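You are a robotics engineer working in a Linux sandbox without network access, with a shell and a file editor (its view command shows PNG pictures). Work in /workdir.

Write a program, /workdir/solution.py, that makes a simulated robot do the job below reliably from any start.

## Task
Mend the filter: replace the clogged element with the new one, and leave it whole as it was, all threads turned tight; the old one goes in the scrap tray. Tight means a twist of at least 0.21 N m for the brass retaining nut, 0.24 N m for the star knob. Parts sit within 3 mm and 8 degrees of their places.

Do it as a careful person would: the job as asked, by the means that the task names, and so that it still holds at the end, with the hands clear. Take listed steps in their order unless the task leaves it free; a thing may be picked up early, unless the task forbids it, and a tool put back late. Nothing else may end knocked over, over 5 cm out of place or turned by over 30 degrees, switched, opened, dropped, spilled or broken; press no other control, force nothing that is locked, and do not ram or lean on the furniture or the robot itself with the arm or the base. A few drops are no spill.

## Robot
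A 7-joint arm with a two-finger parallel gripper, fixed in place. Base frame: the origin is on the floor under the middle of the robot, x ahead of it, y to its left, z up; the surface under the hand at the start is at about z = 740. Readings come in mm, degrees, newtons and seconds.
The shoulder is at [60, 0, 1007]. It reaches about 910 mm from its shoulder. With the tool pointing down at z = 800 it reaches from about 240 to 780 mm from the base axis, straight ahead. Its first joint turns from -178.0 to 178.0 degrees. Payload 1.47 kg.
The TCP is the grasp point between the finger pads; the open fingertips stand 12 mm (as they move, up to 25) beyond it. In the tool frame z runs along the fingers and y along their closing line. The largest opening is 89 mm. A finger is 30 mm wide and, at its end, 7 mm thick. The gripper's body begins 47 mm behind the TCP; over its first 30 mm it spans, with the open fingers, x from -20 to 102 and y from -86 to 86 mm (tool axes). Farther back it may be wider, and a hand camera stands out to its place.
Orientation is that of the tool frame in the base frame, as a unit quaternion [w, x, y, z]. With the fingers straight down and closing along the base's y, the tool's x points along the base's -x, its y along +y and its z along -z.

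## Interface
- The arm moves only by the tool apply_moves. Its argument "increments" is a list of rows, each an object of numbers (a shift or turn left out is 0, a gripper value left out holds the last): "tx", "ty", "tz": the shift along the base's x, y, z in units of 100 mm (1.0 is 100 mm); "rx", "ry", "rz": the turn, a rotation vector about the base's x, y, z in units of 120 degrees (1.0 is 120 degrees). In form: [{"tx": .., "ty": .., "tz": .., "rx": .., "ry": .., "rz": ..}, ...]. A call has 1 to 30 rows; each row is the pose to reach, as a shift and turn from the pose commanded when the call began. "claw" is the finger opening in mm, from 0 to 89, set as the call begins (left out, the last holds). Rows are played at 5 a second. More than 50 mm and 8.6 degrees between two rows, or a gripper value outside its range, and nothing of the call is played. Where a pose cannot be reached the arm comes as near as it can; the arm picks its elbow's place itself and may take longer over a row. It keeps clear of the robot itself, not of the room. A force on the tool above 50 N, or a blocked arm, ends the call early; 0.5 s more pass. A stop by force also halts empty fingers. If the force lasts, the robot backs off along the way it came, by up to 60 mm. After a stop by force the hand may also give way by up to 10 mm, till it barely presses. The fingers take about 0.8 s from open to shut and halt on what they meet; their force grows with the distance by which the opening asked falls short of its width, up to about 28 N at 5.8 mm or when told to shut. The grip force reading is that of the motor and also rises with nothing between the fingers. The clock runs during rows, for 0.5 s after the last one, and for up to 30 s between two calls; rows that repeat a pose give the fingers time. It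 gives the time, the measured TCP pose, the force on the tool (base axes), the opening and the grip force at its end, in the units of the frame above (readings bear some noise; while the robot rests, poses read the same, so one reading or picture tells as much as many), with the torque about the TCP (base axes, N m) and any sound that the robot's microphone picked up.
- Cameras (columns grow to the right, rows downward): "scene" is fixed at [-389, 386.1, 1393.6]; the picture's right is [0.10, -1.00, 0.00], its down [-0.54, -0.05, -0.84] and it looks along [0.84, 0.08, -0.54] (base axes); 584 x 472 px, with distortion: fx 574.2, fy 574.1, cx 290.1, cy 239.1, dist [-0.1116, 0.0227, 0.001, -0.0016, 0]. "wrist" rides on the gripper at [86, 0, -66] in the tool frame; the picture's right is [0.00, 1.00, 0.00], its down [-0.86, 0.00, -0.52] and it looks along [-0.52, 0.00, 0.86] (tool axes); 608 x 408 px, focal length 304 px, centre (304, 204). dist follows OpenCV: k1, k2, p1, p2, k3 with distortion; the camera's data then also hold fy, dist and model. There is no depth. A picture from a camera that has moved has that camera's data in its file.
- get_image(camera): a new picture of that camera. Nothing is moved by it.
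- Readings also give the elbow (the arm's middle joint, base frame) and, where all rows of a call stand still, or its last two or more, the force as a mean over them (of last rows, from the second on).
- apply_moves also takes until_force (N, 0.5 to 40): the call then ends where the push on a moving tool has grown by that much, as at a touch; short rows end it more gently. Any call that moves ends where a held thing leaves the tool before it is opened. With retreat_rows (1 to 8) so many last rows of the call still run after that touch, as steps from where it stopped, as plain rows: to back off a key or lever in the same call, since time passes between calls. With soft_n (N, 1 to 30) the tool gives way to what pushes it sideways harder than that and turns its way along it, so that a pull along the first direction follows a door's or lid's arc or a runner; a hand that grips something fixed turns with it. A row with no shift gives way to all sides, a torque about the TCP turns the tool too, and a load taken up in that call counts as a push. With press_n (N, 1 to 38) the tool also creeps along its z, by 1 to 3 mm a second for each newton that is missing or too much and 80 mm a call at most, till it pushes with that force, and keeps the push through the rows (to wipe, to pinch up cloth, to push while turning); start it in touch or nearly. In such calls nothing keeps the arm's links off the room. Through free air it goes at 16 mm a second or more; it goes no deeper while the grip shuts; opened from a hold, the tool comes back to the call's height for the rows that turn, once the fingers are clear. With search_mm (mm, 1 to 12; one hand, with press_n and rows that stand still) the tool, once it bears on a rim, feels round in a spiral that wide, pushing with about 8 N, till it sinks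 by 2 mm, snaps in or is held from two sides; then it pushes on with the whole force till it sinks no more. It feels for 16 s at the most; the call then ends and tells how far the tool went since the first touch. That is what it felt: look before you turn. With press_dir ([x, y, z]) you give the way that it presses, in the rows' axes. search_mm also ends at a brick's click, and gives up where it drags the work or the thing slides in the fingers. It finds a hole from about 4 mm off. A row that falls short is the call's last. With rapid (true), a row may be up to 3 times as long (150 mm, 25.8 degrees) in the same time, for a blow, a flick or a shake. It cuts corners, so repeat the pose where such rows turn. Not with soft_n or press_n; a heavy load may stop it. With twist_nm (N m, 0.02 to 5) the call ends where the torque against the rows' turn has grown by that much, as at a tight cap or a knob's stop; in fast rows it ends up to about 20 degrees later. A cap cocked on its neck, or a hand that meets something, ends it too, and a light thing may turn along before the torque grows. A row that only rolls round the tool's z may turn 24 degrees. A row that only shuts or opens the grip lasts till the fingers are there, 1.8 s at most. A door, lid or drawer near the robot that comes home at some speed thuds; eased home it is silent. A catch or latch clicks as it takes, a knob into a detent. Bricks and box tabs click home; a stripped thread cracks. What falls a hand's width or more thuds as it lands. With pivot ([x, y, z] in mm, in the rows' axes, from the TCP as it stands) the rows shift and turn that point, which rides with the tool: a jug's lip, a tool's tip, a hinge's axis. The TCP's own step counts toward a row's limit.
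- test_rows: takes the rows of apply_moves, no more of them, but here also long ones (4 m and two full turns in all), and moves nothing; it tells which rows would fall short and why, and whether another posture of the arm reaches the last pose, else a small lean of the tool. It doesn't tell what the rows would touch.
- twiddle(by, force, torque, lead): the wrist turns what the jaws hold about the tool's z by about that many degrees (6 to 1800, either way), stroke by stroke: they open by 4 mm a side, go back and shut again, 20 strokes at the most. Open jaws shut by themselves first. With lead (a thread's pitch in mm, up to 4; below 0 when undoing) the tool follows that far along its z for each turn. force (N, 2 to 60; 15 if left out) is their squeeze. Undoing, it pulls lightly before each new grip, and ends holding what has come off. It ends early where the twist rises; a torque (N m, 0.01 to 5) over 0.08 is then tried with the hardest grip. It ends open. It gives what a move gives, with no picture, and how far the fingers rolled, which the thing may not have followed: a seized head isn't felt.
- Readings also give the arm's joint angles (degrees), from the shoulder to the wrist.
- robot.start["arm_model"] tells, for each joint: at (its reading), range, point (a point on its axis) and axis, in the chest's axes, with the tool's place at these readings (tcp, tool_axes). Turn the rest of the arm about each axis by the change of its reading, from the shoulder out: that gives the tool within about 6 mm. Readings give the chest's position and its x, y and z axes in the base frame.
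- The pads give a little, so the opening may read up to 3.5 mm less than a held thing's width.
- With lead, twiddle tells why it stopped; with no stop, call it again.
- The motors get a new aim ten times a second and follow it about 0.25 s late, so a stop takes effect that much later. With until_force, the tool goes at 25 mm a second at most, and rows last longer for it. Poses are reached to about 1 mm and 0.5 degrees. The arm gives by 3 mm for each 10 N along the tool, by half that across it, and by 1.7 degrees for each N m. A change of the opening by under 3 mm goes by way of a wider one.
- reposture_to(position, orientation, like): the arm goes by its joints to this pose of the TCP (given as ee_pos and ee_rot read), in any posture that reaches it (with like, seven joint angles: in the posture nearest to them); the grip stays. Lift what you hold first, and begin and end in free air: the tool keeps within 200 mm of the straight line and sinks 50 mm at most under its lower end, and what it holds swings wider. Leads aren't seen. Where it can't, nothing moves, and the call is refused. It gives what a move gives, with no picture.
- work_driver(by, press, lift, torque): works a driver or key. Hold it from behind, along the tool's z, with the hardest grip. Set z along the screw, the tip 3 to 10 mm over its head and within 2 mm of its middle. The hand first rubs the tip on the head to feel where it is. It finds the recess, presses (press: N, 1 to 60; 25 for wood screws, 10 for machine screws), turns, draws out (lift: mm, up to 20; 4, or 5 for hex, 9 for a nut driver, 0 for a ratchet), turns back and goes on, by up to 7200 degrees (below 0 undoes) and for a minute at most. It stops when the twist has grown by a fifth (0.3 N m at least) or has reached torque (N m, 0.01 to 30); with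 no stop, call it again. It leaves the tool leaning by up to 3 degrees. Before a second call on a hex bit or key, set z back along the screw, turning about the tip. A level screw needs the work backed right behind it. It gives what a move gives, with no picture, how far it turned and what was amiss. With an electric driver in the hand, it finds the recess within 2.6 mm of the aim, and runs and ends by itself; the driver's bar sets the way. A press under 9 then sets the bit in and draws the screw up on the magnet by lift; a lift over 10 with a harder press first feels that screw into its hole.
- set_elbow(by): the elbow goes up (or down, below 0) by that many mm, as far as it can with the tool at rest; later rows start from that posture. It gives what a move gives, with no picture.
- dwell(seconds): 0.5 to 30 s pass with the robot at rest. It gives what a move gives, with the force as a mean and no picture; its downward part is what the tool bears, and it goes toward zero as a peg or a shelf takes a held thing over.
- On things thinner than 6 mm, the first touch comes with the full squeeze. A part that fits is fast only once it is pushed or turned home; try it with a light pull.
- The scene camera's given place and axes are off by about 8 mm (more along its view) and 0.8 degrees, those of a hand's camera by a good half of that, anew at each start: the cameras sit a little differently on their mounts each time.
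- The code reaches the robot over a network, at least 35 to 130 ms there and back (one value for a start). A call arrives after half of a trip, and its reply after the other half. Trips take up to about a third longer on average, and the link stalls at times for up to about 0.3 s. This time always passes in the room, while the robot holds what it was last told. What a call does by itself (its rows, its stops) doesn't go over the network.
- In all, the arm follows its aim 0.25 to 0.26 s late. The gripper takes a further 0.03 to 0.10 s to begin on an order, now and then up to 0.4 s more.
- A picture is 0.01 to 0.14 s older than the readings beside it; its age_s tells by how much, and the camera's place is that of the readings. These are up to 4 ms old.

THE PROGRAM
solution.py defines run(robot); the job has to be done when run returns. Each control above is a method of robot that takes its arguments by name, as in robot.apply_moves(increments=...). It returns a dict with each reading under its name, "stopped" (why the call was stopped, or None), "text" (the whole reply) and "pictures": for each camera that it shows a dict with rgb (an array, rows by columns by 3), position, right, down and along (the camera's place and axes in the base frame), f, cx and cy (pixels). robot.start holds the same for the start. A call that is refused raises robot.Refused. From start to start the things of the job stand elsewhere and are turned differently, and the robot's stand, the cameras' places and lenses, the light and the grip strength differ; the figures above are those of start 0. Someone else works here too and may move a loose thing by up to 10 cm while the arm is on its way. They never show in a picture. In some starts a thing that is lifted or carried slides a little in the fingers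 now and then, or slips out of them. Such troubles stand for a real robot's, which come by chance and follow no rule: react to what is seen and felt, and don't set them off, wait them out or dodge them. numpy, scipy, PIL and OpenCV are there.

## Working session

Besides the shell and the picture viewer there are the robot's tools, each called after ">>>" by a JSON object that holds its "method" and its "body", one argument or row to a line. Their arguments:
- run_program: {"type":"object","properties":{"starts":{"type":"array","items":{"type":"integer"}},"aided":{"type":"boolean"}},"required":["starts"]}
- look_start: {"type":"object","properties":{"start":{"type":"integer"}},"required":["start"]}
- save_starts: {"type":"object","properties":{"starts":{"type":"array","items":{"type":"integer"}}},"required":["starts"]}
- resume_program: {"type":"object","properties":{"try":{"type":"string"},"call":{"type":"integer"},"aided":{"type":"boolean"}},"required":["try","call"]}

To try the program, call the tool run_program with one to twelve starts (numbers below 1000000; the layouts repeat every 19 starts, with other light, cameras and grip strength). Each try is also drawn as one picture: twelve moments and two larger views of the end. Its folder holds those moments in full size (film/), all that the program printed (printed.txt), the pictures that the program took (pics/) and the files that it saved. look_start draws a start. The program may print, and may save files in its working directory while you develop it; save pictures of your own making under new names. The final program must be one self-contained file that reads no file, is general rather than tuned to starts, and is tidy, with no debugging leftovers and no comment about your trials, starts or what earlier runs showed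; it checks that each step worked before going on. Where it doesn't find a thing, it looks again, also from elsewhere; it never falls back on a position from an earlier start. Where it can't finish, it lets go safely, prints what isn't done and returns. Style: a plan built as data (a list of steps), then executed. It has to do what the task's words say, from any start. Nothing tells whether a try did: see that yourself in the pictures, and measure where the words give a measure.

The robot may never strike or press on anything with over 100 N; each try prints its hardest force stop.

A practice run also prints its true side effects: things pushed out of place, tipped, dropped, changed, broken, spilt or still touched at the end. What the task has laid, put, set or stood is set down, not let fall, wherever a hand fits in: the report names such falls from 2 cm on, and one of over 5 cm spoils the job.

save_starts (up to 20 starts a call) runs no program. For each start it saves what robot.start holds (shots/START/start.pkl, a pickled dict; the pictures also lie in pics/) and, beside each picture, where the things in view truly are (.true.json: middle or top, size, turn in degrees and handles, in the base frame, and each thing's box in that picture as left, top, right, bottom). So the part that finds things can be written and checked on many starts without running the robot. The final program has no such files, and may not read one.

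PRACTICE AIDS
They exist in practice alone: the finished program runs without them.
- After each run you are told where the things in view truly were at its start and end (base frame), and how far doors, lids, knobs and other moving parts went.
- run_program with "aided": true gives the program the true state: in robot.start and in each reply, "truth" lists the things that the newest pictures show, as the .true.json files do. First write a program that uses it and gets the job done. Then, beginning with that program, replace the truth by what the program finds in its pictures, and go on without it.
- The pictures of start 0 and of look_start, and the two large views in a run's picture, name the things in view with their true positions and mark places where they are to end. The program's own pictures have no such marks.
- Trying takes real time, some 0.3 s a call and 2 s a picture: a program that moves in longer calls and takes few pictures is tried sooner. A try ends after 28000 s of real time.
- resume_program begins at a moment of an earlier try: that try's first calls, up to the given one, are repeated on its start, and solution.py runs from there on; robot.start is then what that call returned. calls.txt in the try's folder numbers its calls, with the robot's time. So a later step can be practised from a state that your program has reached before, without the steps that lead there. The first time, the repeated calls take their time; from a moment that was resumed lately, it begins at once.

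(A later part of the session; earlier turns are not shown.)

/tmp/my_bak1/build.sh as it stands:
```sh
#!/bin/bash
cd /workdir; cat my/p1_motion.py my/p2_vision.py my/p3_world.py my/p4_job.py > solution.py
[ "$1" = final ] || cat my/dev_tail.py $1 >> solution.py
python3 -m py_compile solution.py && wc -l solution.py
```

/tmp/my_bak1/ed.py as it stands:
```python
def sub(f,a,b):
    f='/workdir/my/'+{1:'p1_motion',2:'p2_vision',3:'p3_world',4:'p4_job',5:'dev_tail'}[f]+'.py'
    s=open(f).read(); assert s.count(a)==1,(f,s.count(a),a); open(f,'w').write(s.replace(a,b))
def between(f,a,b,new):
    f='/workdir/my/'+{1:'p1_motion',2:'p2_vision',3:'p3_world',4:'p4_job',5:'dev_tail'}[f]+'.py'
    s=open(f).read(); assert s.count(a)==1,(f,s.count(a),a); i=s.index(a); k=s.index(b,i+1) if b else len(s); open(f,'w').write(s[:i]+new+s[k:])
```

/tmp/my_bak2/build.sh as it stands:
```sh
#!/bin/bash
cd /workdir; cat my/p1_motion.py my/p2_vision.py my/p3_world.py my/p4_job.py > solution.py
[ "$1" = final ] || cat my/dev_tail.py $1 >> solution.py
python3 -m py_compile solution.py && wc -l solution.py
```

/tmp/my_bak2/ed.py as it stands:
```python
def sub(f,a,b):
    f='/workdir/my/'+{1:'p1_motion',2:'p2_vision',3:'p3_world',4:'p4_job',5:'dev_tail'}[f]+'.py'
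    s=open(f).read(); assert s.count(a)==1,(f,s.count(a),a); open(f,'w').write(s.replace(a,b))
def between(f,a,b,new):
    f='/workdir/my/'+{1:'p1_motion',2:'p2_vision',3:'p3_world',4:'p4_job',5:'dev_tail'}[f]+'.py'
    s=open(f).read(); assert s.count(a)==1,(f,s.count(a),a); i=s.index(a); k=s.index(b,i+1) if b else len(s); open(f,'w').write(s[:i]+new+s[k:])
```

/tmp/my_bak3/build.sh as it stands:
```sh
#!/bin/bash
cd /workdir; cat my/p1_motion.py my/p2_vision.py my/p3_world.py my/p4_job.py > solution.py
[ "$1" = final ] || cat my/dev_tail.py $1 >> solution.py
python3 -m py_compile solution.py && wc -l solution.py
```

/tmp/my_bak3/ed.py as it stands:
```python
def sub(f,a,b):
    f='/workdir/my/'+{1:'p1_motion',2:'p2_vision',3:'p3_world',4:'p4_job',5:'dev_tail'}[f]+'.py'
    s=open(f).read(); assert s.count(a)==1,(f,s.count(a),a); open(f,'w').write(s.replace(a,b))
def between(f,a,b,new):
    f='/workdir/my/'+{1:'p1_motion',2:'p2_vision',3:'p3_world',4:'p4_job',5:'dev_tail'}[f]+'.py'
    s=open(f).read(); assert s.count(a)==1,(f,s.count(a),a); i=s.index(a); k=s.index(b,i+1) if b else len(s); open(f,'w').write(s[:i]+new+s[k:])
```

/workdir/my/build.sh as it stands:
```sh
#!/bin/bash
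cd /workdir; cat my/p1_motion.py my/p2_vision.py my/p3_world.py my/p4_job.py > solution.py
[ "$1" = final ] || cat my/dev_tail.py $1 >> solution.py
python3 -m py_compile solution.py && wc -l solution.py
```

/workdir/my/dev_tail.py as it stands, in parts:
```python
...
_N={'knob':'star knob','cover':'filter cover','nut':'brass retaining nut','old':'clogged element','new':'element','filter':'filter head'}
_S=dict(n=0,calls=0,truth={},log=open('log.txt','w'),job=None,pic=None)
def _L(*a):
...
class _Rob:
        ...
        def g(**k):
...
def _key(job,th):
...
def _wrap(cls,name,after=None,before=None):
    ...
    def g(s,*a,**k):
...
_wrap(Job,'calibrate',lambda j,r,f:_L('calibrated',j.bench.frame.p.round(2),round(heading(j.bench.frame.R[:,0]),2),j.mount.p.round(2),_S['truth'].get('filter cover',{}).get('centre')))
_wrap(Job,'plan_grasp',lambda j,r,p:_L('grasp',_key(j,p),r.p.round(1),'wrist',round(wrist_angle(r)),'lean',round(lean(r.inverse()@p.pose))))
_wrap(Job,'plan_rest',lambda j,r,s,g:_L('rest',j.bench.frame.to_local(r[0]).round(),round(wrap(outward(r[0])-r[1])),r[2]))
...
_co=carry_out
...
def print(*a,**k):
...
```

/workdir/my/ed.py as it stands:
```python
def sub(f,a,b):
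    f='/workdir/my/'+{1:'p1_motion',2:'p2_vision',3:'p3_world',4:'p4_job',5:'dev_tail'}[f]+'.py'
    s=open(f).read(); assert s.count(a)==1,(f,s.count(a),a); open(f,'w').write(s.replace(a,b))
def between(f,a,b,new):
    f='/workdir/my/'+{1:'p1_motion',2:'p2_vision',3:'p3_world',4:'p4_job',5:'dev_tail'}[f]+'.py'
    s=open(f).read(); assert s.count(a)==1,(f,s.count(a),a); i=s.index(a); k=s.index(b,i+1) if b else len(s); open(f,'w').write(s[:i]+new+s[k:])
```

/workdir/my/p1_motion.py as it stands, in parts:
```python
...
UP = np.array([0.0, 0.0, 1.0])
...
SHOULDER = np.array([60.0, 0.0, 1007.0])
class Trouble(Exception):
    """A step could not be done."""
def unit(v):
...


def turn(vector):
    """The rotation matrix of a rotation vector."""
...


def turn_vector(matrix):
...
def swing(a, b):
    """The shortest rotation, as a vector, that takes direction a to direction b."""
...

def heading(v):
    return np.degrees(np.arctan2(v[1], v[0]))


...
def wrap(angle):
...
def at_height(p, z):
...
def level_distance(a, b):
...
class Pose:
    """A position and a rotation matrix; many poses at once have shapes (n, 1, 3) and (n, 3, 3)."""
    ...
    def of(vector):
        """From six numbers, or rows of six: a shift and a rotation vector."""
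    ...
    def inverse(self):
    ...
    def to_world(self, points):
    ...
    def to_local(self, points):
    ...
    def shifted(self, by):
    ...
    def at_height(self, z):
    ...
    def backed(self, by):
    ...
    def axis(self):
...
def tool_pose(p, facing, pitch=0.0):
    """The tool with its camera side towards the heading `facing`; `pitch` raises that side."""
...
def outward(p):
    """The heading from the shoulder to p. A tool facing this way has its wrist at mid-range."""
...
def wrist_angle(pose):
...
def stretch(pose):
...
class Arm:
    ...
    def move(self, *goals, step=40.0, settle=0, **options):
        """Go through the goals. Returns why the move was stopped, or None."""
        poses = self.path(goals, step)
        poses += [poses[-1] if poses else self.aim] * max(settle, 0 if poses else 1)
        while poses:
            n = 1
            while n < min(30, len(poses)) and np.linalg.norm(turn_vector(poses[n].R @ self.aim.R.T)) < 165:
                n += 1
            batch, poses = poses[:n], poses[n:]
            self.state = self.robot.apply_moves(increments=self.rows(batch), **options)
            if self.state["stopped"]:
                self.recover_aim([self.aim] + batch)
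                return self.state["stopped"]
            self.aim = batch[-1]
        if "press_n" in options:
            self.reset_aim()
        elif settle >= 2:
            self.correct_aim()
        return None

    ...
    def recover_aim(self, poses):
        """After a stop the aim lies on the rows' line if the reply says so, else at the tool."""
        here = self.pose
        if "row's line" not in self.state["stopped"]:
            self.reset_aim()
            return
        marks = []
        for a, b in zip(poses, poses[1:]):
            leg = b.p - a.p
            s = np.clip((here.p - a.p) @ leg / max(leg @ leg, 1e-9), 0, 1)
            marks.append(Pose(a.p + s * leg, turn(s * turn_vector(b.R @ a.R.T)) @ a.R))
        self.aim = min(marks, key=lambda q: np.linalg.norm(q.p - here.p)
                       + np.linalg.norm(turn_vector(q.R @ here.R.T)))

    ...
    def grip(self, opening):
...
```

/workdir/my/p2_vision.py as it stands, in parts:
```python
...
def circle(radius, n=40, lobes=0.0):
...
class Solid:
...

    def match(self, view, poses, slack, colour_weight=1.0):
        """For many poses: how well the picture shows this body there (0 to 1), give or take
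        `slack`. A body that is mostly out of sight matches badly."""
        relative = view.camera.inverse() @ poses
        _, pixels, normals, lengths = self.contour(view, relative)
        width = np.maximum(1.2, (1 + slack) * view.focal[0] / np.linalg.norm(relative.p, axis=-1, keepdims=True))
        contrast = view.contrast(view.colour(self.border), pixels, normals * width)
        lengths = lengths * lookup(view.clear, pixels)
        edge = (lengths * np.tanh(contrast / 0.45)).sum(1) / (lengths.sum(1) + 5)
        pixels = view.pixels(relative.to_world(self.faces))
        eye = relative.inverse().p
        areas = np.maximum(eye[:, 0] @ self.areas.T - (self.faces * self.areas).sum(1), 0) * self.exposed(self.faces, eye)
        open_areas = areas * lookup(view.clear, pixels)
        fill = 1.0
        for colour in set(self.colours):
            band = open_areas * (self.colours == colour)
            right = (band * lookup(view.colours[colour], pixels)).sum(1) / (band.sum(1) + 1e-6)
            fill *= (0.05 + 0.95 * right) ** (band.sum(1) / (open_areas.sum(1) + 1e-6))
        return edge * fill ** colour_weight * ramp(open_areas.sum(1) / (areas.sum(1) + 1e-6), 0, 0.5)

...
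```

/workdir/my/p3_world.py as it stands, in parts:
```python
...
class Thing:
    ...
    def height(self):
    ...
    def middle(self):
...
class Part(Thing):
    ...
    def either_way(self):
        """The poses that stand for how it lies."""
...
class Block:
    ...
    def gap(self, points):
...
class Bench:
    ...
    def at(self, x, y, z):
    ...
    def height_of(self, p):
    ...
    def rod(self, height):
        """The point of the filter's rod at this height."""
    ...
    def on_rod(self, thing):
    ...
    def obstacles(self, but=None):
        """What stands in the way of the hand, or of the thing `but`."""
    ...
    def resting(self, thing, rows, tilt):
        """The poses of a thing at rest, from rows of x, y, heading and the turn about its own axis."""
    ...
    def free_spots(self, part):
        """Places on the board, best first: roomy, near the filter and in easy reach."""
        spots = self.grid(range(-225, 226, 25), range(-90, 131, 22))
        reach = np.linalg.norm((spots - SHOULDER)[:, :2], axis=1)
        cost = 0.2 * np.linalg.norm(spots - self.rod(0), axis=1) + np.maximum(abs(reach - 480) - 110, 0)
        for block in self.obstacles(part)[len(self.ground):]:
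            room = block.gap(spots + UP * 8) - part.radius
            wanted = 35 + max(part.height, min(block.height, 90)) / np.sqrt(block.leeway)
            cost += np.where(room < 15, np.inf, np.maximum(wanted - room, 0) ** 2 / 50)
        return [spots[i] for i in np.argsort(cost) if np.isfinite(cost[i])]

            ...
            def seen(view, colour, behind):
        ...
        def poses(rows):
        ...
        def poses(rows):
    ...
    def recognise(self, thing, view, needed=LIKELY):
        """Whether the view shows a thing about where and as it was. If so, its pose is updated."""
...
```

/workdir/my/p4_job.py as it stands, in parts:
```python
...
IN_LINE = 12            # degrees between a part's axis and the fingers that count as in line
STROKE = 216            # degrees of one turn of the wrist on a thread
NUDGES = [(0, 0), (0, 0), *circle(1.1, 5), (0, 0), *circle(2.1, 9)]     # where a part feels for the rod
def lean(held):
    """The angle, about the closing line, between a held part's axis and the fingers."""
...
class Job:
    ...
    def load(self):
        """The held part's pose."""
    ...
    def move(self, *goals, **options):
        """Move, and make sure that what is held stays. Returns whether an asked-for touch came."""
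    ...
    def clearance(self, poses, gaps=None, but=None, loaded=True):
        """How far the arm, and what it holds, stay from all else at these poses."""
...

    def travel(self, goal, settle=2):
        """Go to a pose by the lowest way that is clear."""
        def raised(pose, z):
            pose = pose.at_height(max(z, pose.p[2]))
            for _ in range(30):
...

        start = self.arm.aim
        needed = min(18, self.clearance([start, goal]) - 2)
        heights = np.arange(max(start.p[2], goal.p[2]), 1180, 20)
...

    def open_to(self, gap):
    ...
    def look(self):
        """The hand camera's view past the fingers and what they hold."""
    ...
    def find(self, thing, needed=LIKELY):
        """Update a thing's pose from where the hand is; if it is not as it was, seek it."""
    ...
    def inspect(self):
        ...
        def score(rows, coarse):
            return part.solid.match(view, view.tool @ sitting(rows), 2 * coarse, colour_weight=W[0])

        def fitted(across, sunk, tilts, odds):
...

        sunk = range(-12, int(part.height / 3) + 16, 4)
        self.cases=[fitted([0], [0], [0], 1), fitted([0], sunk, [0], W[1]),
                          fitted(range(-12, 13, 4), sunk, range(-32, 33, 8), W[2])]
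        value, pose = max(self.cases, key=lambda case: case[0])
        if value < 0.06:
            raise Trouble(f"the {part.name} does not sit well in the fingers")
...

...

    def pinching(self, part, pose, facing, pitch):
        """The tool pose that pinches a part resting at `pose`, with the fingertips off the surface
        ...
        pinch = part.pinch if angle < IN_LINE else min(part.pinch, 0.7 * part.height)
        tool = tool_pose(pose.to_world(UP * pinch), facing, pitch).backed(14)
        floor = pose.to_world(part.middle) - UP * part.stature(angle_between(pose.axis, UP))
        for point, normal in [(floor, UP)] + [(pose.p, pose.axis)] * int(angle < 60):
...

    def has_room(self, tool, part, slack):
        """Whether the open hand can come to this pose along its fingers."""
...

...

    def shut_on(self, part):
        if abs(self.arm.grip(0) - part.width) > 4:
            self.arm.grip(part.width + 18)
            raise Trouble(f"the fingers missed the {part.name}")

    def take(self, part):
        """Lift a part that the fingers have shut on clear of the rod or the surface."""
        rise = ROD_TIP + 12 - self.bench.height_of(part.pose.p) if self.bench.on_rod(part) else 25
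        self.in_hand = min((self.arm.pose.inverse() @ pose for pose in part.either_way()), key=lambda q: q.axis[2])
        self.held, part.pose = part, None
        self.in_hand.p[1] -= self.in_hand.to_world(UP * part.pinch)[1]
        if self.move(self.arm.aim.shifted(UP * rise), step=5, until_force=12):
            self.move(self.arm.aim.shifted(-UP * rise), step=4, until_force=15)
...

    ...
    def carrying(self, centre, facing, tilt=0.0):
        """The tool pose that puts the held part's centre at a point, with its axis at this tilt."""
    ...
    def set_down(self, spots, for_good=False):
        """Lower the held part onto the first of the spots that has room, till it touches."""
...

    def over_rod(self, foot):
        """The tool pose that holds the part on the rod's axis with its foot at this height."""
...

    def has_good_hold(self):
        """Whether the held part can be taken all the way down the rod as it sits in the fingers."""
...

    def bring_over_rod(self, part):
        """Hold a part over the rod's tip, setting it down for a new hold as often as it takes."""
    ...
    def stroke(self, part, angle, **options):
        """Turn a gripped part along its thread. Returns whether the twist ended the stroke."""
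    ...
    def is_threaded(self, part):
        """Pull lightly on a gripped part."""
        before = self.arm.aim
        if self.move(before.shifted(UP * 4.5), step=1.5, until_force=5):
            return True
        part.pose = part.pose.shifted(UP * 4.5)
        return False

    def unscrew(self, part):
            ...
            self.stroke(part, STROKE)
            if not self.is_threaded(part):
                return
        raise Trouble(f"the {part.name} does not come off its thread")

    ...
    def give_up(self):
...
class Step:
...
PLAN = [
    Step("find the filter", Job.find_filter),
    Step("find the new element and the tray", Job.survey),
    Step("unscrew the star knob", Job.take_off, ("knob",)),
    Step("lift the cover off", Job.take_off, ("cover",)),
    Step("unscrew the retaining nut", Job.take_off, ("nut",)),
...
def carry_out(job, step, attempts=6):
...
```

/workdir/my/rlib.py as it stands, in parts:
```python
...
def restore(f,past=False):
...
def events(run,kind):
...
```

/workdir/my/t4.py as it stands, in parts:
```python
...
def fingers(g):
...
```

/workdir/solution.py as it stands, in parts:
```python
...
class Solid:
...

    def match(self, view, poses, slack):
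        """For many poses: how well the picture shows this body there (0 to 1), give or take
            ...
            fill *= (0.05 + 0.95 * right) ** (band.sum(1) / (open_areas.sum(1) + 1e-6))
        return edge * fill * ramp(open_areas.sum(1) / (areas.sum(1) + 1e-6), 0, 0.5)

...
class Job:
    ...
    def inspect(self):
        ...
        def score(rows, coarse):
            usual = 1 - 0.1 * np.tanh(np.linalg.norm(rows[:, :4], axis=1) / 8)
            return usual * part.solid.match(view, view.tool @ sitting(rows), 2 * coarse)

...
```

```bash
cd /workdir && python3 my/t22.py /tmp/w1.pkl .92 .68; echo;  python3 my/t22.py /tmp/w4.pkl .92 .68; python3 - <<'E'
import pickle,numpy as np
for n in ('w1','w4'):
    out=pickle.load(open(f'/tmp/{n}.pkl','rb'))
    for key in sorted({o[1] for o in out}):
        v=[max(c[0][0],c[1][0]*.92,c[2][0]*.68) for f,k,m,c in out if k==key and m=='prior']; print(n,key,np.percentile(v,[0,10,50]).round(2))
E
```

```text
017_start1/v079 knob_lean prior 0 [[0.16, 6.14, 15.95], [0.16, 7.44, 15.95], [0.08, 11.92, 17.44]]
017_start1/v112 knob_lean prior 1 [[0.31, 8.14, 1.01], [0.36, 8.13, 1.01], [0.48, 7.81, 6.2]]
017_start1/v112 knob_lean sunk 2 [[0.07, 7.22, 1.0], [0.31, 8.23, 1.0], [0.45, 7.9, 7.98]]
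017_start1/v132 knob_lean prior 0 [[0.67, 10.5, 27.65], [0.66, 10.32, 27.65], [0.74, 8.83, 32.37]]
016_start14/v044 new prior 0 [[0.54, 3.68, 0.85], [0.53, 3.62, 0.85], [0.67, 1.87, 0.13]]
016_start2/v038 new_lean prior 2 [[0.02, 17.04, 19.92], [0.01, 18.9, 19.84], [0.33, 1.66, 6.94]]
016_start7/v025 knob_lean prior 2 [[0.25, 2.56, 36.53], [0.25, 5.3, 36.53], [0.39, 4.01, 7.59]]
free 24/130 1.76 freeL 10/15 3.67 prior 1/130 0.80 priorL 5/19 2.29 sunk 0/130 0.80 sunkL 1/15 1.54

017_start1/v079 knob_lean prior 0 [[0.16, 6.14, 15.95], [0.14, 7.56, 15.95], [0.23, 7.4, 16.34]]
017_start1/v112 knob_lean prior 2 [[0.31, 8.14, 1.01], [0.35, 8.08, 1.01], [0.51, 7.65, 7.17]]
017_start1/v112 knob_lean sunk 2 [[0.08, 7.22, 1.0], [0.28, 8.22, 1.0], [0.45, 7.94, 8.0]]
017_start1/v132 knob_lean prior 0 [[0.67, 10.49, 27.65], [0.69, 10.34, 27.65], [0.77, 9.18, 30.24]]
016_start14/v044 new prior 0 [[0.54, 3.68, 0.85], [0.54, 3.72, 0.84], [0.54, 3.83, 0.64]]
016_start2/v038 new_lean prior 2 [[0.03, 17.04, 19.92], [0.02, 18.89, 19.84], [0.38, 1.81, 6.82]]
016_start7/v025 knob_lean prior 2 [[0.26, 2.55, 36.53], [0.28, 5.51, 36.53], [0.43, 2.24, 10.64]]
free 29/130 1.94 freeL 9/15 3.15 prior 1/130 0.80 priorL 5/19 2.17 sunk 0/130 0.80 sunkL 1/15 1.53
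w1 cover [0.45 0.56 0.69]
w1 cover_lean [0.61 0.62 0.67]
w1 knob [0.8  0.83 0.88]
w1 knob_lean [0.16 0.23 0.62]
w1 new [0.34 0.4  0.49]
w1 new_lean [0.23 0.3  0.58]
w1 nut [0.69 0.74 0.82]
w1 nut_lean [0.26 0.33 0.59]
w1 old [0.51 0.57 0.59]
w4 cover [0.47 0.57 0.71]
w4 cover_lean [0.6  0.62 0.67]
w4 knob [0.82 0.83 0.88]
w4 knob_lean [0.16 0.25 0.62]
w4 new [0.34 0.4  0.5 ]
w4 new_lean [0.26 0.33 0.59]
w4 nut [0.69 0.75 0.82]
w4 nut_lean [0.32 0.38 0.6 ]
w4 old [0.53 0.59 0.61]
```

```bash
cd /workdir && python3 - <<'E'
import pickle,glob,numpy as np
S=[];F=[]
for f in sorted(glob.glob('runs/01[68]*/trace.pkl')):
    tr=pickle.load(open(f,'rb'))
    for a,b in zip(tr,tr[1:]):
        if b[1]=={'until_force':5} and 29<b[6]<36 and a[7]>5:
            (S if b[9] else F).append((round(b[2][2]-a[2][2],1),b[4][2],round(np.hypot(b[2][0]-a[2][0],b[2][1]-a[2][1]),1),f[5:16]))
print(len(S),np.percentile([s[0] for s in S],[0,5,50,95,100]),np.percentile([s[2] for s in S],[0,5,50,95,100]))
print(sorted(F))
E
grep -h "stroke" runs/018_start*/log.txt | grep "{} False" | awk '{print $4,$9}' | sort | uniq -c | awk '{printf "%s %s:%s  ",$2,$3,$1}'; for r in runs/018_start*; do echo $r $(grep -c "stroke knob 216" $r/log.txt) $(grep -c "stroke nut 216" $r/log.txt)  $(grep -c "stroke nut -216" $r/log.txt) $(grep -c "stroke knob -216" $r/log.txt) $(grep -c "press_n.*stroke\|stroke.*press_n" $r/log.txt); done
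```

```text
262 [-0.2  0.   0.   0.   0.1] [0.  0.  0.  0.1 0.2]
[(0.0, -3.2, np.float64(0.0), '018_start7/'), (2.3, -1.8, np.float64(0.7), '016_start2/'), (2.6, -1.0, np.float64(0.4), '018_start9/'), (3.0, -1.8, np.float64(0.4), '018_start13'), (3.0, -0.7, np.float64(0.4), '018_start6/'), (3.2, -1.2, np.float64(0.3), '018_start10'), (3.5, -0.7, np.float64(0.3), '016_start7/'), (3.7, -0.7, np.float64(0.4), '016_start2/'), (3.8, 0.5, np.float64(0.4), '016_start7/'), (4.1, -0.5, np.float64(0.1), '018_start7/'), (4.1, -0.3, np.float64(0.7), '018_start15'), (4.2, 0.7, np.float64(0.6), '018_start15'), (4.4, -0.7, np.float64(0.1), '018_start6/'), (4.5, -1.0, np.float64(0.3), '016_start14'), (4.5, -0.6, np.float64(0.1), '018_start10'), (4.6, -1.1, np.float64(0.2), '018_start7/'), (4.7, -1.3, np.float64(0.2), '018_start17'), (4.8, -1.1, np.float64(0.2), '018_start12'), (4.8, -1.0, np.float64(0.4), '018_start13'), (4.8, 1.0, np.float64(0.1), '018_start11'), (4.9, -0.9, np.float64(0.4), '018_start17'), (4.9, -0.2, np.float64(0.4), '018_start11'), (4.9, -0.1, np.float64(0.1), '018_start12'), (5.0, -0.6, np.float64(0.2), '016_start14'), (5.1, 0.2, np.float64(0.2), '018_start9/')]
knob 122.6:9  knob 123.2:9  knob 123.8:9  knob 124.4:9  knob 125.0:9  knob 125.6:9  knob 126.2:9  knob 126.8:9  knob 127.4:9  knob 128.0:18  nut 100.2:1  nut 100.3:7  nut 100.6:1  nut 101.1:1  nut 101.2:7  nut 101.5:1  nut 102.0:1  nut 102.1:7  nut 102.4:1  nut 102.9:1  nut 103.0:17  nut 94.9:8  nut 95.2:1  nut 95.8:8  nut 96.1:1  nut 96.6:1  nut 96.7:7  nut 97.0:1  nut 97.5:1  nut 97.6:7  nut 97.9:1  nut 98.4:1  nut 98.5:7  nut 98.8:1  nut 99.3:1  nut 99.4:7  nut 99.7:1  runs/018_start10 11 11 11 11 2
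runs/018_start11 11 11 11 10 2
runs/018_start12 11 11 11 11 2
runs/018_start13 11 11 11 11 2
runs/018_start15 11 11 11 10 2
runs/018_start17 11 11 11 11 2
runs/018_start6 11 11 11 11 2
runs/018_start7 11 11 11 11 2
runs/018_start9 11 11 11 11 2
```

```bash
cd /workdir && python3 - <<'E'
exec(open('my/ed.py').read())
sub(2,'def match(self, view, poses, slack, colour_weight=1.0):','def match(self, view, poses, slack):')
sub(2,'return edge * fill ** colour_weight * ramp','return edge * fill * ramp')
sub(4,', 2 * coarse, colour_weight=W[0])',', 2 * coarse)')
between(4,'        self.cases=[','        if value < 0.06','''        value, pose = max(fitted([0], [0], [0], 1), fitted([0], sunk, [0], 0.92),
                          fitted(range(-12, 13, 4), sunk, range(-32, 33, 8), 0.68), key=lambda case: case[0])
''')
sub(1,'''def heading(v):''','''def turned(a, b):
    """The angle between two poses."""
    return np.linalg.norm(turn_vector(a.R @ b.R.T))


def heading(v):''')
sub(1,'np.linalg.norm(turn_vector(poses[n].R @ self.aim.R.T)) < 165','turned(poses[n], self.aim) < 165')
sub(1,'''np.linalg.norm(q.p - here.p)
                       + np.linalg.norm(turn_vector(q.R @ here.R.T)))''','''np.linalg.norm(q.p - here.p) + turned(q, here))''')
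between(4,'    def has_room(self','    def shut_on','''    def has_room(self, tool, part, slack, play=PLAY):
        """Whether the hand, open by `play` more than the part's width, can come to this pose along its fingers."""
        way = [tool, tool.backed(30), tool.backed(60)]
        return all(map(within_reach, way)) and self.clearance(way, [part.width, part.width + play], part, False) > slack

    def plan_grasp(self, part, suits):
        """The tool pose that pinches a part as nearly in line with it as there is room for, and the
        opening for it; None if there is none. In tight places the pads grip off their middle."""
        usual = self.rod_facing() if self.bench.on_rod(part) else outward(part.centre)
        if abs(part.pose.axis[2]) < 0.9:
            facings = heading(part.pose.axis) + np.array([0, 180])
        elif part.period:
            facings = heading(part.pose.R[:, 0]) + np.arange(18, 360, 36)
        else:
            facings = usual + np.arange(0, 360, 15)
        options = []
        for pose, facing, pitch in product(part.either_way(), facings, range(-40, 61, 5)):
            tool = tool_pose(pose.p, facing, pitch)
            angle = abs(lean(tool.inverse() @ pose))
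            if (angle < 100 or not part.reversible) and suits(tool):
                options.append((angle + abs(wrap(facing - usual)) / 12, pose, facing, pitch))
        options.sort(key=lambda option: option[0])
        for slack, play, offsets in ((14, PLAY, [0]), (4, PLAY, [0]), (1, 8, [0, 8, -8])):
            for (_, *option), offset in product(options, offsets):
                tool = self.pinching(part, *option, offset)
                if self.has_room(tool, part, slack, play):
                    return tool, part.width + play
        return None, None

    def approach(self, part):
        """Bring the open fingers round a part, checking on the way that it is still there."""
        if part.pose is None:
            self.find(part)
        barred, confirmed = [], False
        for _ in range(6):
            first, opening = self.plan_grasp(part, lambda tool: all(turned(tool, other) > 25 for other in barred))
            if first is None:
                raise Trouble(f"the {part.name} lies where the hand cannot get at it")
            self.travel(first.backed(60), opening=opening)
            self.find(part)
            grasp, opening = self.plan_grasp(part, lambda tool: turned(tool, self.arm.aim) < 20)
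            if grasp is None or np.linalg.norm(grasp.backed(60).p - self.arm.aim.p) > 15:
                continue
            self.travel(grasp.backed(45), settle=0, opening=opening)
            before = part.centre
            touched = self.move(grasp, step=5, settle=2, until_force=5)
            if not touched and (confirmed or self.bench.recognise(part, self.look())
                                and level_distance(part.centre, before) < 3):
                return
            self.move(grasp.backed(60), step=20, settle=2)
            self.find(part)
            confirmed = level_distance(part.centre, before) < 3
            barred += [grasp] * int(touched and confirmed)
        raise Trouble(f"the fingers do not get round the {part.name}")

''')
sub(4,'''    def pinching(self, part, pose, facing, pitch):''','''    def pinching(self, part, pose, facing, pitch, offset=0):''')
sub(4,'''        tool = tool_pose(pose.to_world(UP * pinch), facing, pitch).backed(14)
''','''        tool = tool_pose(pose.to_world(UP * pinch), facing, pitch) @ Pose.of([offset, 0, -14, 0, 0, 0])
''')
sub(4,'''    def travel(self, goal, settle=2):
        """Go to a pose by the lowest way that is clear."""''','''    def travel(self, goal, settle=2, opening=None):
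        """Go to a pose by the lowest way that is clear."""''')
sub(4,'''        start = self.arm.aim
        needed''','''        if opening:
            self.open_to(opening)
        start = self.arm.aim
        needed''')
sub(4,'''    def shut_on(self, part):
        if abs(self.arm.grip(0) - part.width) > 4:
            self.arm.grip(part.width + 18)''','''    def shut_on(self, part):
        opening = self.arm.gap
        if abs(self.arm.grip(0) - part.width) > 4:
            self.arm.grip(opening)''')
sub(4,'''        self.in_hand = min((self.arm.pose.inverse() @ pose for pose in part.either_way()), key=lambda q: q.axis[2])
        self.held, part.pose = part, None
        self.in_hand.p[1] -= self.in_hand.to_world(UP * part.pinch)[1]
''','''        seen = min((self.arm.pose.inverse() @ pose for pose in part.either_way()), key=lambda q: q.axis[2])
        squared = turn(swing(seen.axis, seen.axis * [1, 0, 1])) @ seen.R
        self.in_hand = Pose(seen.to_world(UP * part.pinch) * [1, 0, 1] - part.pinch * squared[:, 2], squared)
        self.held, part.pose = part, None
''')
sub(4,'''        """Lift a part that the fingers have shut on clear of the rod or the surface."""''','''        """Lift a part clear of the rod or the surface. The shut fingers have centred and squared it."""''')
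between(4,'    def over_rod(self','    def has_good_hold','''    def rod_facing(self):
        """The facing at which the hand camera looks along the filter's plate."""
        along = heading(self.bench.filter.pose.R[:, 0])
        return min((along, along + 180), key=lambda facing: abs(wrap(facing - outward(self.bench.rod(0)) - 10)))

    def over_rod(self, foot):
        """The tool pose that holds the part on the rod's axis with its foot at this height."""
        return self.carrying(self.bench.rod(foot) + self.held.middle, self.rod_facing())

''')
sub(4,'''        before = self.arm.aim
        if self.move(before.shifted(UP * 4.5), step=1.5, until_force=5):
            return True
''','''        before = self.arm.pose.p[2]
        if self.move(self.arm.aim.shifted(UP * 4.5), step=1.5, until_force=5):
            return True
        if self.arm.pose.p[2] < before + 1.2:
            self.move(self.arm.aim.shifted(-UP * 4.5), step=1.5)
            return True
''')
sub(4,'''            if not self.is_threaded(part):
                return
        raise Trouble(f"the {part.name} does not come off''','''            near_the_end = self.bench.height_of(part.pose.p) > part.thread_start - 0.4 * part.pitch
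            if near_the_end and not self.is_threaded(part):
                return
        raise Trouble(f"the {part.name} does not come off''')
sub(4,'''STROKE = 216 ''','''PLAY = 18               # how much wider than a part the fingers open to take it
STROKE = 216 ''')
sub(3,'''        """Places on the board, best first: roomy, near the filter and in easy reach."""''','''        """Places on the board, best first: roomy, near the filter, in easy reach and away from the
        table's edges, which run along the board's front and right side."""''')
sub(3,'''        for block in self.obstacles(part)[len(self.ground):]:''','''        x, y, _ = self.frame.to_local(spots).T
        cost += 0.8 * (np.maximum(x - 120, 0) + np.maximum(20 - y, 0))
        for block in self.obstacles(part)[len(self.ground):]:''')
sub(5,'''lambda j,r,p:_L('grasp',_key(j,p),r.p.round(1),'wrist',round(wrist_angle(r)),'lean',round(lean(r.inverse()@p.pose))))''','''lambda j,r,p,s:_L('grasp',_key(j,p),*([None] if r[0] is None else [r[0].p.round(1),'wrist',round(wrist_angle(r[0])),'lean',round(lean(r[0].inverse()@p.pose)),'play',round(r[1]-p.width)])))''')
E
cat > my/t23.py <<'E'
# which spots are chosen in each layout; and how often a small part dropped near the filter can be gripped
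exec(open('my/rlib.py').read())
for run in sorted(glob.glob('runs/018*')+glob.glob('runs/016*')+glob.glob('runs/017*')):
    f=[f for f,k in events(run,'recognise') if k=='knob'][0]; j,v,d=restore(f); b=j.bench; o=[]
    for k in ('knob','cover','nut'):
        p=j.parts[k]; s=b.free_spots(p)[0]; p.pose=Pose(s,np.eye(3)); o.append((k,b.frame.to_local(s)[:2].round(),round(stretch(tool_pose(s+UP*(p.pinch+14),outward(s))))))
    print(run[5:],round(level_distance(b.rod(0),SHOULDER)),b.frame.to_local(j.parts['new'].centre)[:2].round(),*o)
E
python3 my/t23.py | sed 's/array//g'
```

```text
016_start14 577 [-89. 144.] ('knob', ([150., -24.]), 420) ('cover', ([-150.,  -90.]), 531) ('nut', ([75., 86.]), 548)
016_start2 457 [-206.  231.] ('knob', ([-150.,   64.]), 491) ('cover', ([  0., 130.]), 515) ('nut', ([-225.,   20.]), 490)
016_start7 599 [-178.  135.] ('knob', ([150., -24.]), 456) ('cover', ([-150.,  -90.]), 533) ('nut', ([ 75., 108.]), 601)
017_start1 429 [-239.   61.] ('knob', ([-125.,  108.]), 511) ('cover', ([-175.,  -68.]), 419) ('nut', ([ 50., 130.]), 456)
017_start5 393 [-164.   34.] ('knob', ([ 75., 108.]), 413) ('cover', ([-200.,  -90.]), 351) ('nut', ([-75., 108.]), 444)
017_start9 533 [-190.  160.] ('knob', ([-150.,   -2.]), 526) ('cover', ([150., -90.]), 343) ('nut', ([ 75., 108.]), 542)
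018_start10 535 [-166.  231.] ('knob', ([ 75., 108.]), 521) ('cover', ([-175.,   20.]), 591) ('nut', ([125., -24.]), 380)
018_start11 509 [-172.   16.] ('knob', ([ 75., 130.]), 526) ('cover', ([150., -90.]), 304) ('nut', ([ -0., 108.]), 531)
018_start12 383 [-201.   44.] ('knob', ([ 75., 130.]), 435) ('cover', ([-175.,  -90.]), 302) ('nut', ([-75., 108.]), 429)
018_start13 487 [-144.    4.] ('knob', ([ 75., 130.]), 514) ('cover', ([-100.,  130.]), 577) ('nut', ([125., -24.]), 353)
018_start15 455 [-136.   50.] ('knob', ([ 75., 130.]), 464) ('cover', ([-200.,  -90.]), 466) ('nut', ([-25., 130.]), 504)
018_start17 393 [-119.   13.] ('knob', ([-100.,  130.]), 472) ('cover', ([-225.,  108.]), 516) ('nut', ([ 50., 130.]), 437)
018_start6 487 [-55. 110.] ('knob', ([-150.,   20.]), 504) ('cover', ([150., -90.]), 295) ('nut', ([ 75., 130.]), 514)
018_start7 599 [-178.  135.] ('knob', ([150., -24.]), 457) ('cover', ([-150.,  -90.]), 532) ('nut', ([ 75., 108.]), 601)
018_start9 533 [-191.  159.] ('knob', ([-150.,   20.]), 545) ('cover', ([150., -90.]), 343) ('nut', ([ 75., 108.]), 542)
```

```bash
cd /workdir && python3 - <<'E'
exec(open('my/ed.py').read())
between(3,'        x, y, _ = self.frame.to_local(spots).T','        return [spots[i]','''        x, y, _ = self.frame.to_local(spots).T
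        cost += np.maximum(x - 120, 0) + np.maximum(20 - y, 0)
        crowding = []
        for block in self.obstacles(part)[len(self.ground):]:
            room = block.gap(spots + UP * 8) - part.radius
            wanted = 30 + max(part.height, min(block.height, 90)) / np.sqrt(block.leeway)
            crowding.append(np.where(room < 15, np.inf, np.maximum(wanted - room, 0) ** 2 / 40))
        cost += np.max(crowding, axis=0)
''')
E
python3 my/t23.py | sed 's/array//g'
```

```text
016_start14 577 [-89. 144.] ('knob', ([100.,  86.]), 540) ('cover', ([-175.,   20.]), 626) ('nut', ([125.,  -2.]), 448)
016_start2 457 [-206.  231.] ('knob', ([-150.,   64.]), 491) ('cover', ([-25., 130.]), 519) ('nut', ([-225.,   20.]), 490)
016_start7 599 [-178.  135.] ('knob', ([125.,  -2.]), 482) ('cover', ([-175.,  -24.]), 599) ('nut', ([75., 86.]), 580)
017_start1 429 [-239.   61.] ('knob', ([-125.,  108.]), 511) ('cover', ([ 25., 130.]), 469) ('nut', ([-125.,   20.]), 440)
017_start5 393 [-164.   34.] ('knob', ([100.,  86.]), 390) ('cover', ([-50., 108.]), 442) ('nut', ([125.,  -2.]), 303)
017_start9 533 [-190.  160.] ('knob', ([100.,  86.]), 516) ('cover', ([-175.,   -2.]), 545) ('nut', ([125.,  -2.]), 426)
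018_start10 535 [-166.  231.] ('knob', ([100.,  86.]), 491) ('cover', ([-175.,   20.]), 591) ('nut', ([ 50., 108.]), 530)
018_start11 509 [-172.   16.] ('knob', ([ 75., 130.]), 526) ('cover', ([-75., 130.]), 588) ('nut', ([100.,  86.]), 477)
018_start12 383 [-201.   44.] ('knob', ([ 75., 130.]), 435) ('cover', ([-50., 130.]), 451) ('nut', ([100.,  86.]), 394)
018_start13 487 [-144.    4.] ('knob', ([ 75., 130.]), 514) ('cover', ([-75., 130.]), 566) ('nut', ([100.,  86.]), 466)
018_start15 455 [-136.   50.] ('knob', ([ 75., 130.]), 464) ('cover', ([-50., 130.]), 521) ('nut', ([100.,  86.]), 414)
018_start17 393 [-119.   13.] ('knob', ([-100.,  130.]), 472) ('cover', ([ 50., 130.]), 444) ('nut', ([-175.,  108.]), 485)
018_start6 487 [-55. 110.] ('knob', ([-150.,   20.]), 504) ('cover', ([ 75., 108.]), 498) ('nut', ([-125.,   64.]), 527)
018_start7 599 [-178.  135.] ('knob', ([125.,  -2.]), 483) ('cover', ([-175.,  -24.]), 598) ('nut', ([100.,  86.]), 574)
018_start9 533 [-191.  159.] ('knob', ([100.,  86.]), 516) ('cover', ([-175.,   -2.]), 546) ('nut', ([125.,  -2.]), 425)
```

```bash
cd /workdir && python3 - <<'E'
exec(open('my/ed.py').read())
sub(3,'wanted = 30 + max(part.height, min(block.height, 90)) / np.sqrt(block.leeway)','wanted = 55 + 0.6 * max(part.height, min(block.height, 90)) / block.leeway')
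sub(3,'** 2 / 40))','** 2 / 30))')
E
python3 my/t23.py | sed 's/array//g'
cat > my/t24.py <<'E'
# how often a small part resting near the filter can be gripped
exec(open('my/rlib.py').read())
import collections
run=sys.argv[1]; f=[f for f,k in events('runs/'+run,'recognise') if k=='knob'][0]; j,v,d=restore(f); b=j.bench
class A: gap=89
j.arm=A; rng=np.random.default_rng(0); j.parts['cover'].pose=b.at(-200,0,0); j.parts['nut'].pose=None; p=j.parts['knob']; C=collections.Counter()
while sum(C.values())<40:
    xy=rng.uniform([-100,-80],[100,80]); tilt=rng.choice([0,180]); c=b.frame.to_world(np.array([*xy,0])); p.pose=b.resting(p,np.array([[*c[:2],rng.uniform(0,360),0]]),tilt)[0]
    if b.clearance(p.pose.to_world(np.c_[circle(17),np.full(40,16)]),0,p)<0 or b.height_of(p.centre)>25: continue
    t0=time.time(); g,o=j.plan_grasp(p,lambda t:True); C[o and round(o-p.width)]+=1
    if o is None or o-p.width<10: print(xy.round(),tilt,round(b.height_of(p.centre)),g and round(lean(g.inverse()@p.pose)),round(time.time()-t0,1))
print(C)
E
python3 my/t24.py 018_start12
```

```text
016_start14 577 [-89. 144.] ('knob', ([125., -24.]), 428) ('cover', ([-150.,   20.]), 609) ('nut', ([ 75., 108.]), 569)
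016_start2 457 [-206.  231.] ('knob', ([-150.,   20.]), 451) ('cover', ([-25., 130.]), 519) ('nut', ([-225.,   42.]), 508)
016_start7 599 [-178.  135.] ('knob', ([125., -24.]), 461) ('cover', ([-150.,   -2.]), 601) ('nut', ([ 75., 108.]), 601)
017_start1 429 [-239.   61.] ('knob', ([-75., 130.]), 504) ('cover', ([ 50., 130.]), 462) ('nut', ([-125.,   20.]), 440)
017_start5 393 [-164.   34.] ('knob', ([ 75., 108.]), 413) ('cover', ([-50., 108.]), 442) ('nut', ([-225.,  108.]), 512)
017_start9 533 [-190.  160.] ('knob', ([-150.,   20.]), 544) ('cover', ([ 50., 130.]), 573) ('nut', ([125., -24.]), 404)
018_start10 535 [-166.  231.] ('knob', ([ 75., 108.]), 521) ('cover', ([-150.,   20.]), 574) ('nut', ([  0., 108.]), 552)
018_start11 509 [-172.   16.] ('knob', ([ 75., 108.]), 505) ('cover', ([-50., 130.]), 577) ('nut', ([125., -24.]), 365)
018_start12 383 [-201.   44.] ('knob', ([ 50., 130.]), 435) ('cover', ([-100.,  108.]), 442) ('nut', ([-125.,  -24.]), 322)
018_start13 487 [-144.    4.] ('knob', ([ 50., 130.]), 519) ('cover', ([-75., 130.]), 566) ('nut', ([100.,  86.]), 466)
018_start15 455 [-136.   50.] ('knob', ([ 50., 130.]), 472) ('cover', ([-50., 108.]), 503) ('nut', ([100.,  86.]), 414)
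018_start17 393 [-119.   13.] ('knob', ([-75., 130.]), 464) ('cover', ([-225.,  108.]), 516) ('nut', ([ 25., 130.]), 440)
018_start6 487 [-55. 110.] ('knob', ([-150.,   20.]), 504) ('cover', ([ 75., 108.]), 498) ('nut', ([125., -24.]), 354)
018_start7 599 [-178.  135.] ('knob', ([125., -24.]), 461) ('cover', ([-150.,   -2.]), 601) ('nut', ([ 75., 108.]), 601)
018_start9 533 [-191.  159.] ('knob', ([-150.,   20.]), 545) ('cover', ([ 50., 130.]), 573) ('nut', ([125., -24.]), 403)
[-87. -25.] 0 12 10 2.3
[62. 27.] 180 22 140 2.3
[-82. -17.] 0 12 -30 1.9
[-85.  -4.] 0 12 None 4.2
[ 17. -74.] 0 12 15 0.7
[-65.  28.] 180 22 -140 1.5
Counter({18: 34, 8: 5, None: 1})
```

```bash
cd /workdir && cat > my/x_drop.py <<'E'

# ---- practice only: drop parts on purpose
_R=np.random.default_rng(); _D=dict(drop=False)
def _tr(j,p): j.robot.get_image(camera='wrist'); t=_S['truth'].get(_N[_key(j,p)]); return t and (t['centre'],t['tilt'])
_wrap(Job,'release',lambda j,r,q:_L('RELEASE',_D['pre'],_tr(j,_D['p'])),lambda j,q:_D.update(p=j.held,pre=_tr(j,j.held)))
def _stress(j,name):
    p=j.parts[name]
    j.bring_over_rod(p)
    t=_S['truth'].get(_N[name]); _L('OVER ROD',name,t and t['tilt'])
    if not _D['drop']:
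        j.set_down(j.bench.free_spots(p)); return
    _D['drop']=False
    spots=j.bench.free_spots(p); spot=spots[_R.integers(min(6,len(spots)))]; a=j.arm.aim
    s=_R.uniform(.3,.9); g=tool_pose(a.p+s*at_height(spot-a.p,0)-UP*0,outward(spot)); j.travel(g)
    j.arm.move(g.shifted(unit(at_height(spot-a.p,0))*_R.uniform(5,40)),step=25,claw=float(p.width+12)); j.arm.grip(0); _L('DROPPED',name)
    j.move(settle=1)
def run(robot):
    np.set_printoptions(legacy='1.25',suppress=True)
    j=Job(_Rob(robot)); res=[]
    for st in PLAN[:6]: 
        if not carry_out(j,st): return
    lost=set()
    for name in _ORDER:
        if name in lost: continue
        _L('==== STEP stress',name); _D['drop']=True; t0=j.arm.state['t']; ok=_co(j,Step('stress '+name,_stress,(name,)),4); res.append((name,ok,round(j.arm.state['t']-t0)))
        if not ok: lost.add(name); j.give_up(); break
    _pk.dump(_S.get('trace'),open('trace.pkl','wb')); print(res)
_ORDER=['knob','nut','knob','cover','new','knob','nut']
E
my/build.sh my/x_drop.py; df -h /workdir | tail -1; du -sh runs
```

```text
1676 solution.py
/dev/vda        252G  5.3G   76G   7% /
3.8G	runs
```

>>> {"method": "run_program", "body": {
  "starts": [1,5,9,13],
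  "aided": true
}}

```text
start 1: the program ran to its end; ended at 1581 s after 842 calls; force stops 0; side effects: fl retainer was dropped, not set down; fl bowl was dropped, not set down; picture: runs/019_start1/film.png
truly, at the start (base frame, mm): element middle [502.0, 439.0, 786.0], turned 24.0 degrees; filter cover middle [440.0, 200.0, 835.0], turned -90.0 degrees; star knob middle [440.0, 200.0, 891.0], turned -90.0 degrees; scrap tray top [535.0, 5.0, 762.0], turned -90.0 degrees; filter head middle [440.0, 200.0, 829.0], turned -90.0 degrees; filter kit board middle [460.0, 200.0, 749.0], turned -90.0 degrees; knurled collet nut middle [540.0, 580.0, 752.0], turned 90.0 degrees
truly, at the end (base frame, mm): element middle [459.0, 427.0, 786.0], turned -179.0 degrees; filter cover middle [570.0, 150.0, 803.0], turned -69.0 degrees; brass retaining nut middle [460.0, 326.0, 766.0], turned -110.0 degrees; star knob middle [570.0, 300.0, 769.0], turned 174.0 degrees; clogged element middle [534.0, 5.0, 790.0], turned -179.0 degrees; scrap tray top [535.0, 5.0, 762.0], turned -90.0 degrees; filter head middle [440.0, 200.0, 829.0], turned -90.0 degrees; filter kit board middle [460.0, 200.0, 749.0], turned -90.0 degrees; scrap tray middle [535.0, 5.0, 773.0], turned -90.0 degrees; knurled collet nut middle [672.0, 580.0, 752.0], turned 90.0 degrees; white banded end mill middle [559.0, 649.0, 781.0], turned -90.0 degrees; knurled collet nut middle [738.0, 580.0, 752.0], turned 90.0 degrees; yellow collet middle [559.0, 701.0, 760.0], turned -90.0 degrees; filter leaflet middle [814.0, 125.0, 873.0], turned -100.0 degrees; green banded chamfer mill middle [703.0, 649.0, 781.0], turned -90.0 degrees; blue collet middle [607.0, 701.0, 760.0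], turned -90.0 degrees
stress knob: the star knob slipped out of the fingers
stress nut: the retaining nut slipped out of the fingers
stress knob: the star knob slipped out of the fingers
stress cover: the cover slipped out of the fingers
stress new: the new element slipped out of the fingers
stress knob: the star knob slipped out of the fingers
stress nut: the retaining nut slipped out of the fingers
[('knob', True, 150), ('nut', True, 76), ('knob', True, 180), ('cover', True, 265), ('new', True, 162), ('knob', True, 195), ('nut', True, 172)]

start 5: the program ran to its end; ended at 2089 s after 622 calls; force stops 0; side effects: none; picture: runs/019_start5/film.png
truly, at the start (base frame, mm): element middle [475.0, 264.0, 786.0], turned -49.0 degrees; filter cover middle [440.0, 100.0, 835.0], turned -90.0 degrees; star knob middle [440.0, 100.0, 891.0], turned -90.0 degrees; scrap tray top [535.0, -95.0, 762.0], turned -90.0 degrees; scrap tray middle [535.0, -95.0, 773.0], turned -90.0 degrees
truly, at the end (base frame, mm): element middle [475.0, 264.0, 786.0], turned -49.0 degrees; filter cover middle [548.0, 149.0, 803.0], turned -163.0 degrees; brass retaining nut middle [550.0, 325.0, 766.0], turned 160.0 degrees; star knob middle [179.0, 12.0, 63.0], turned -162.0 degrees; clogged element middle [534.0, -95.0, 790.0], turned 169.0 degrees; scrap tray top [535.0, -95.0, 762.0], turned -90.0 degrees; filter head middle [440.0, 100.0, 829.0], turned -90.0 degrees; filter kit board middle [460.0, 100.0, 749.0], turned -90.0 degrees; scrap tray middle [535.0, -95.0, 773.0], turned -90.0 degrees; filter leaflet middle [741.0, 103.0, 873.0], turned -88.0 degrees
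stress knob: the star knob slipped out of the fingers
stress nut: the retaining nut slipped out of the fingers
stress knob: the star knob slipped out of the fingers
stress knob: the star knob is nowhere to be seen
stress knob: the star knob is nowhere to be seen
stress knob: the star knob is nowhere to be seen
[('knob', True, 221), ('nut', True, 151), ('knob', False, 1321)]

start 9: the program ran to its end; ended at 1016 s after 509 calls; force stops 0; side effects: fl bowl was dropped, not set down; fl retainer was dropped, not set down; picture: runs/019_start9/film.png
truly, at the start (base frame, mm): element middle [253.0, 735.0, 786.0], turned -61.0 degrees; filter cover middle [276.0, 488.0, 835.0], turned -45.0 degrees; star knob middle [276.0, 488.0, 891.0], turned -45.0 degrees; scrap tray top [481.0, 417.0, 762.0], turned -45.0 degrees; scrap tray middle [481.0, 417.0, 773.0], turned -45.0 degrees
truly, at the end (base frame, mm): element middle [268.0, 978.0, 760.0], turned 91.0 degrees; filter cover middle [297.0, 910.0, 769.0], turned 91.0 degrees; brass retaining nut middle [348.0, 383.0, 766.0], turned 61.0 degrees; star knob middle [184.0, 608.0, 769.0], turned -101.0 degrees; clogged element middle [480.0, 415.0, 790.0], turned -136.0 degrees; scrap tray top [481.0, 417.0, 762.0], turned -45.0 degrees; filter head middle [276.0, 488.0, 829.0], turned -45.0 degrees; filter leaflet middle [608.0, 704.0, 873.0], turned -43.0 degrees; filter kit board middle [290.0, 502.0, 749.0], turned -45.0 degrees; scrap tray middle [481.0, 417.0, 773.0], turned -45.0 degrees
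stress knob: the star knob slipped out of the fingers
stress nut: the retaining nut slipped out of the fingers
stress nut: the retaining nut slipped out of the fingers
stress knob: the star knob slipped out of the fingers
stress cover: the cover slipped out of the fingers
stress cover: the cover is nowhere to be seen
stress cover: the cover is nowhere to be seen
stress cover: the cover is nowhere to be seen
[('knob', True, 112), ('nut', True, 123), ('knob', True, 180), ('cover', False, 222)]

start 13: the program ran to its end; ended at 2445 s after 664 calls; force stops 0; side effects: none; picture: runs/019_start13/film.png
truly, at the start (base frame, mm): element middle [142.0, 558.0, 786.0], turned -71.0 degrees; filter cover middle [240.0, 453.0, 835.0], turned -45.0 degrees; star knob middle [240.0, 453.0, 891.0], turned -45.0 degrees; scrap tray top [445.0, 382.0, 762.0], turned -45.0 degrees; filter head middle [240.0, 453.0, 829.0], turned -45.0 degrees; filter kit board middle [255.0, 467.0, 749.0], turned -45.0 degrees; scrap tray middle [445.0, 382.0, 773.0], turned -45.0 degrees
truly, at the end (base frame, mm): element middle [142.0, 558.0, 786.0], turned -70.0 degrees; filter cover middle [279.0, 598.0, 803.0], turned -110.0 degrees; brass retaining nut middle [371.0, 444.0, 766.0], turned 117.0 degrees; star knob middle [275.0, 555.0, 773.0], turned 18.0 degrees; clogged element middle [445.0, 380.0, 790.0], turned -135.0 degrees; scrap tray top [445.0, 382.0, 762.0], turned -45.0 degrees; filter head middle [240.0, 453.0, 829.0], turned -45.0 degrees; filter kit board middle [255.0, 467.0, 749.0], turned -45.0 degrees; scrap tray middle [445.0, 382.0, 773.0], turned -45.0 degrees; filter leaflet middle [586.0, 642.0, 873.0], turned -44.0 degrees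; knurled collet nut middle [42.0, 792.0, 752.0], turned 135.0 degrees; knurled collet nut middle [89.0, 839.0, 752.0], turned 135.0 degrees
stress knob: the star knob slipped out of the fingers
stress nut: the retaining nut slipped out of the fingers
stress knob: the star knob slipped out of the fingers
stress knob: the fingers do not get round the star knob
stress knob: the fingers do not get round the star knob
stress knob: the fingers do not get round the star knob
[('knob', True, 138), ('nut', True, 83), ('knob', False, 1836)]
```

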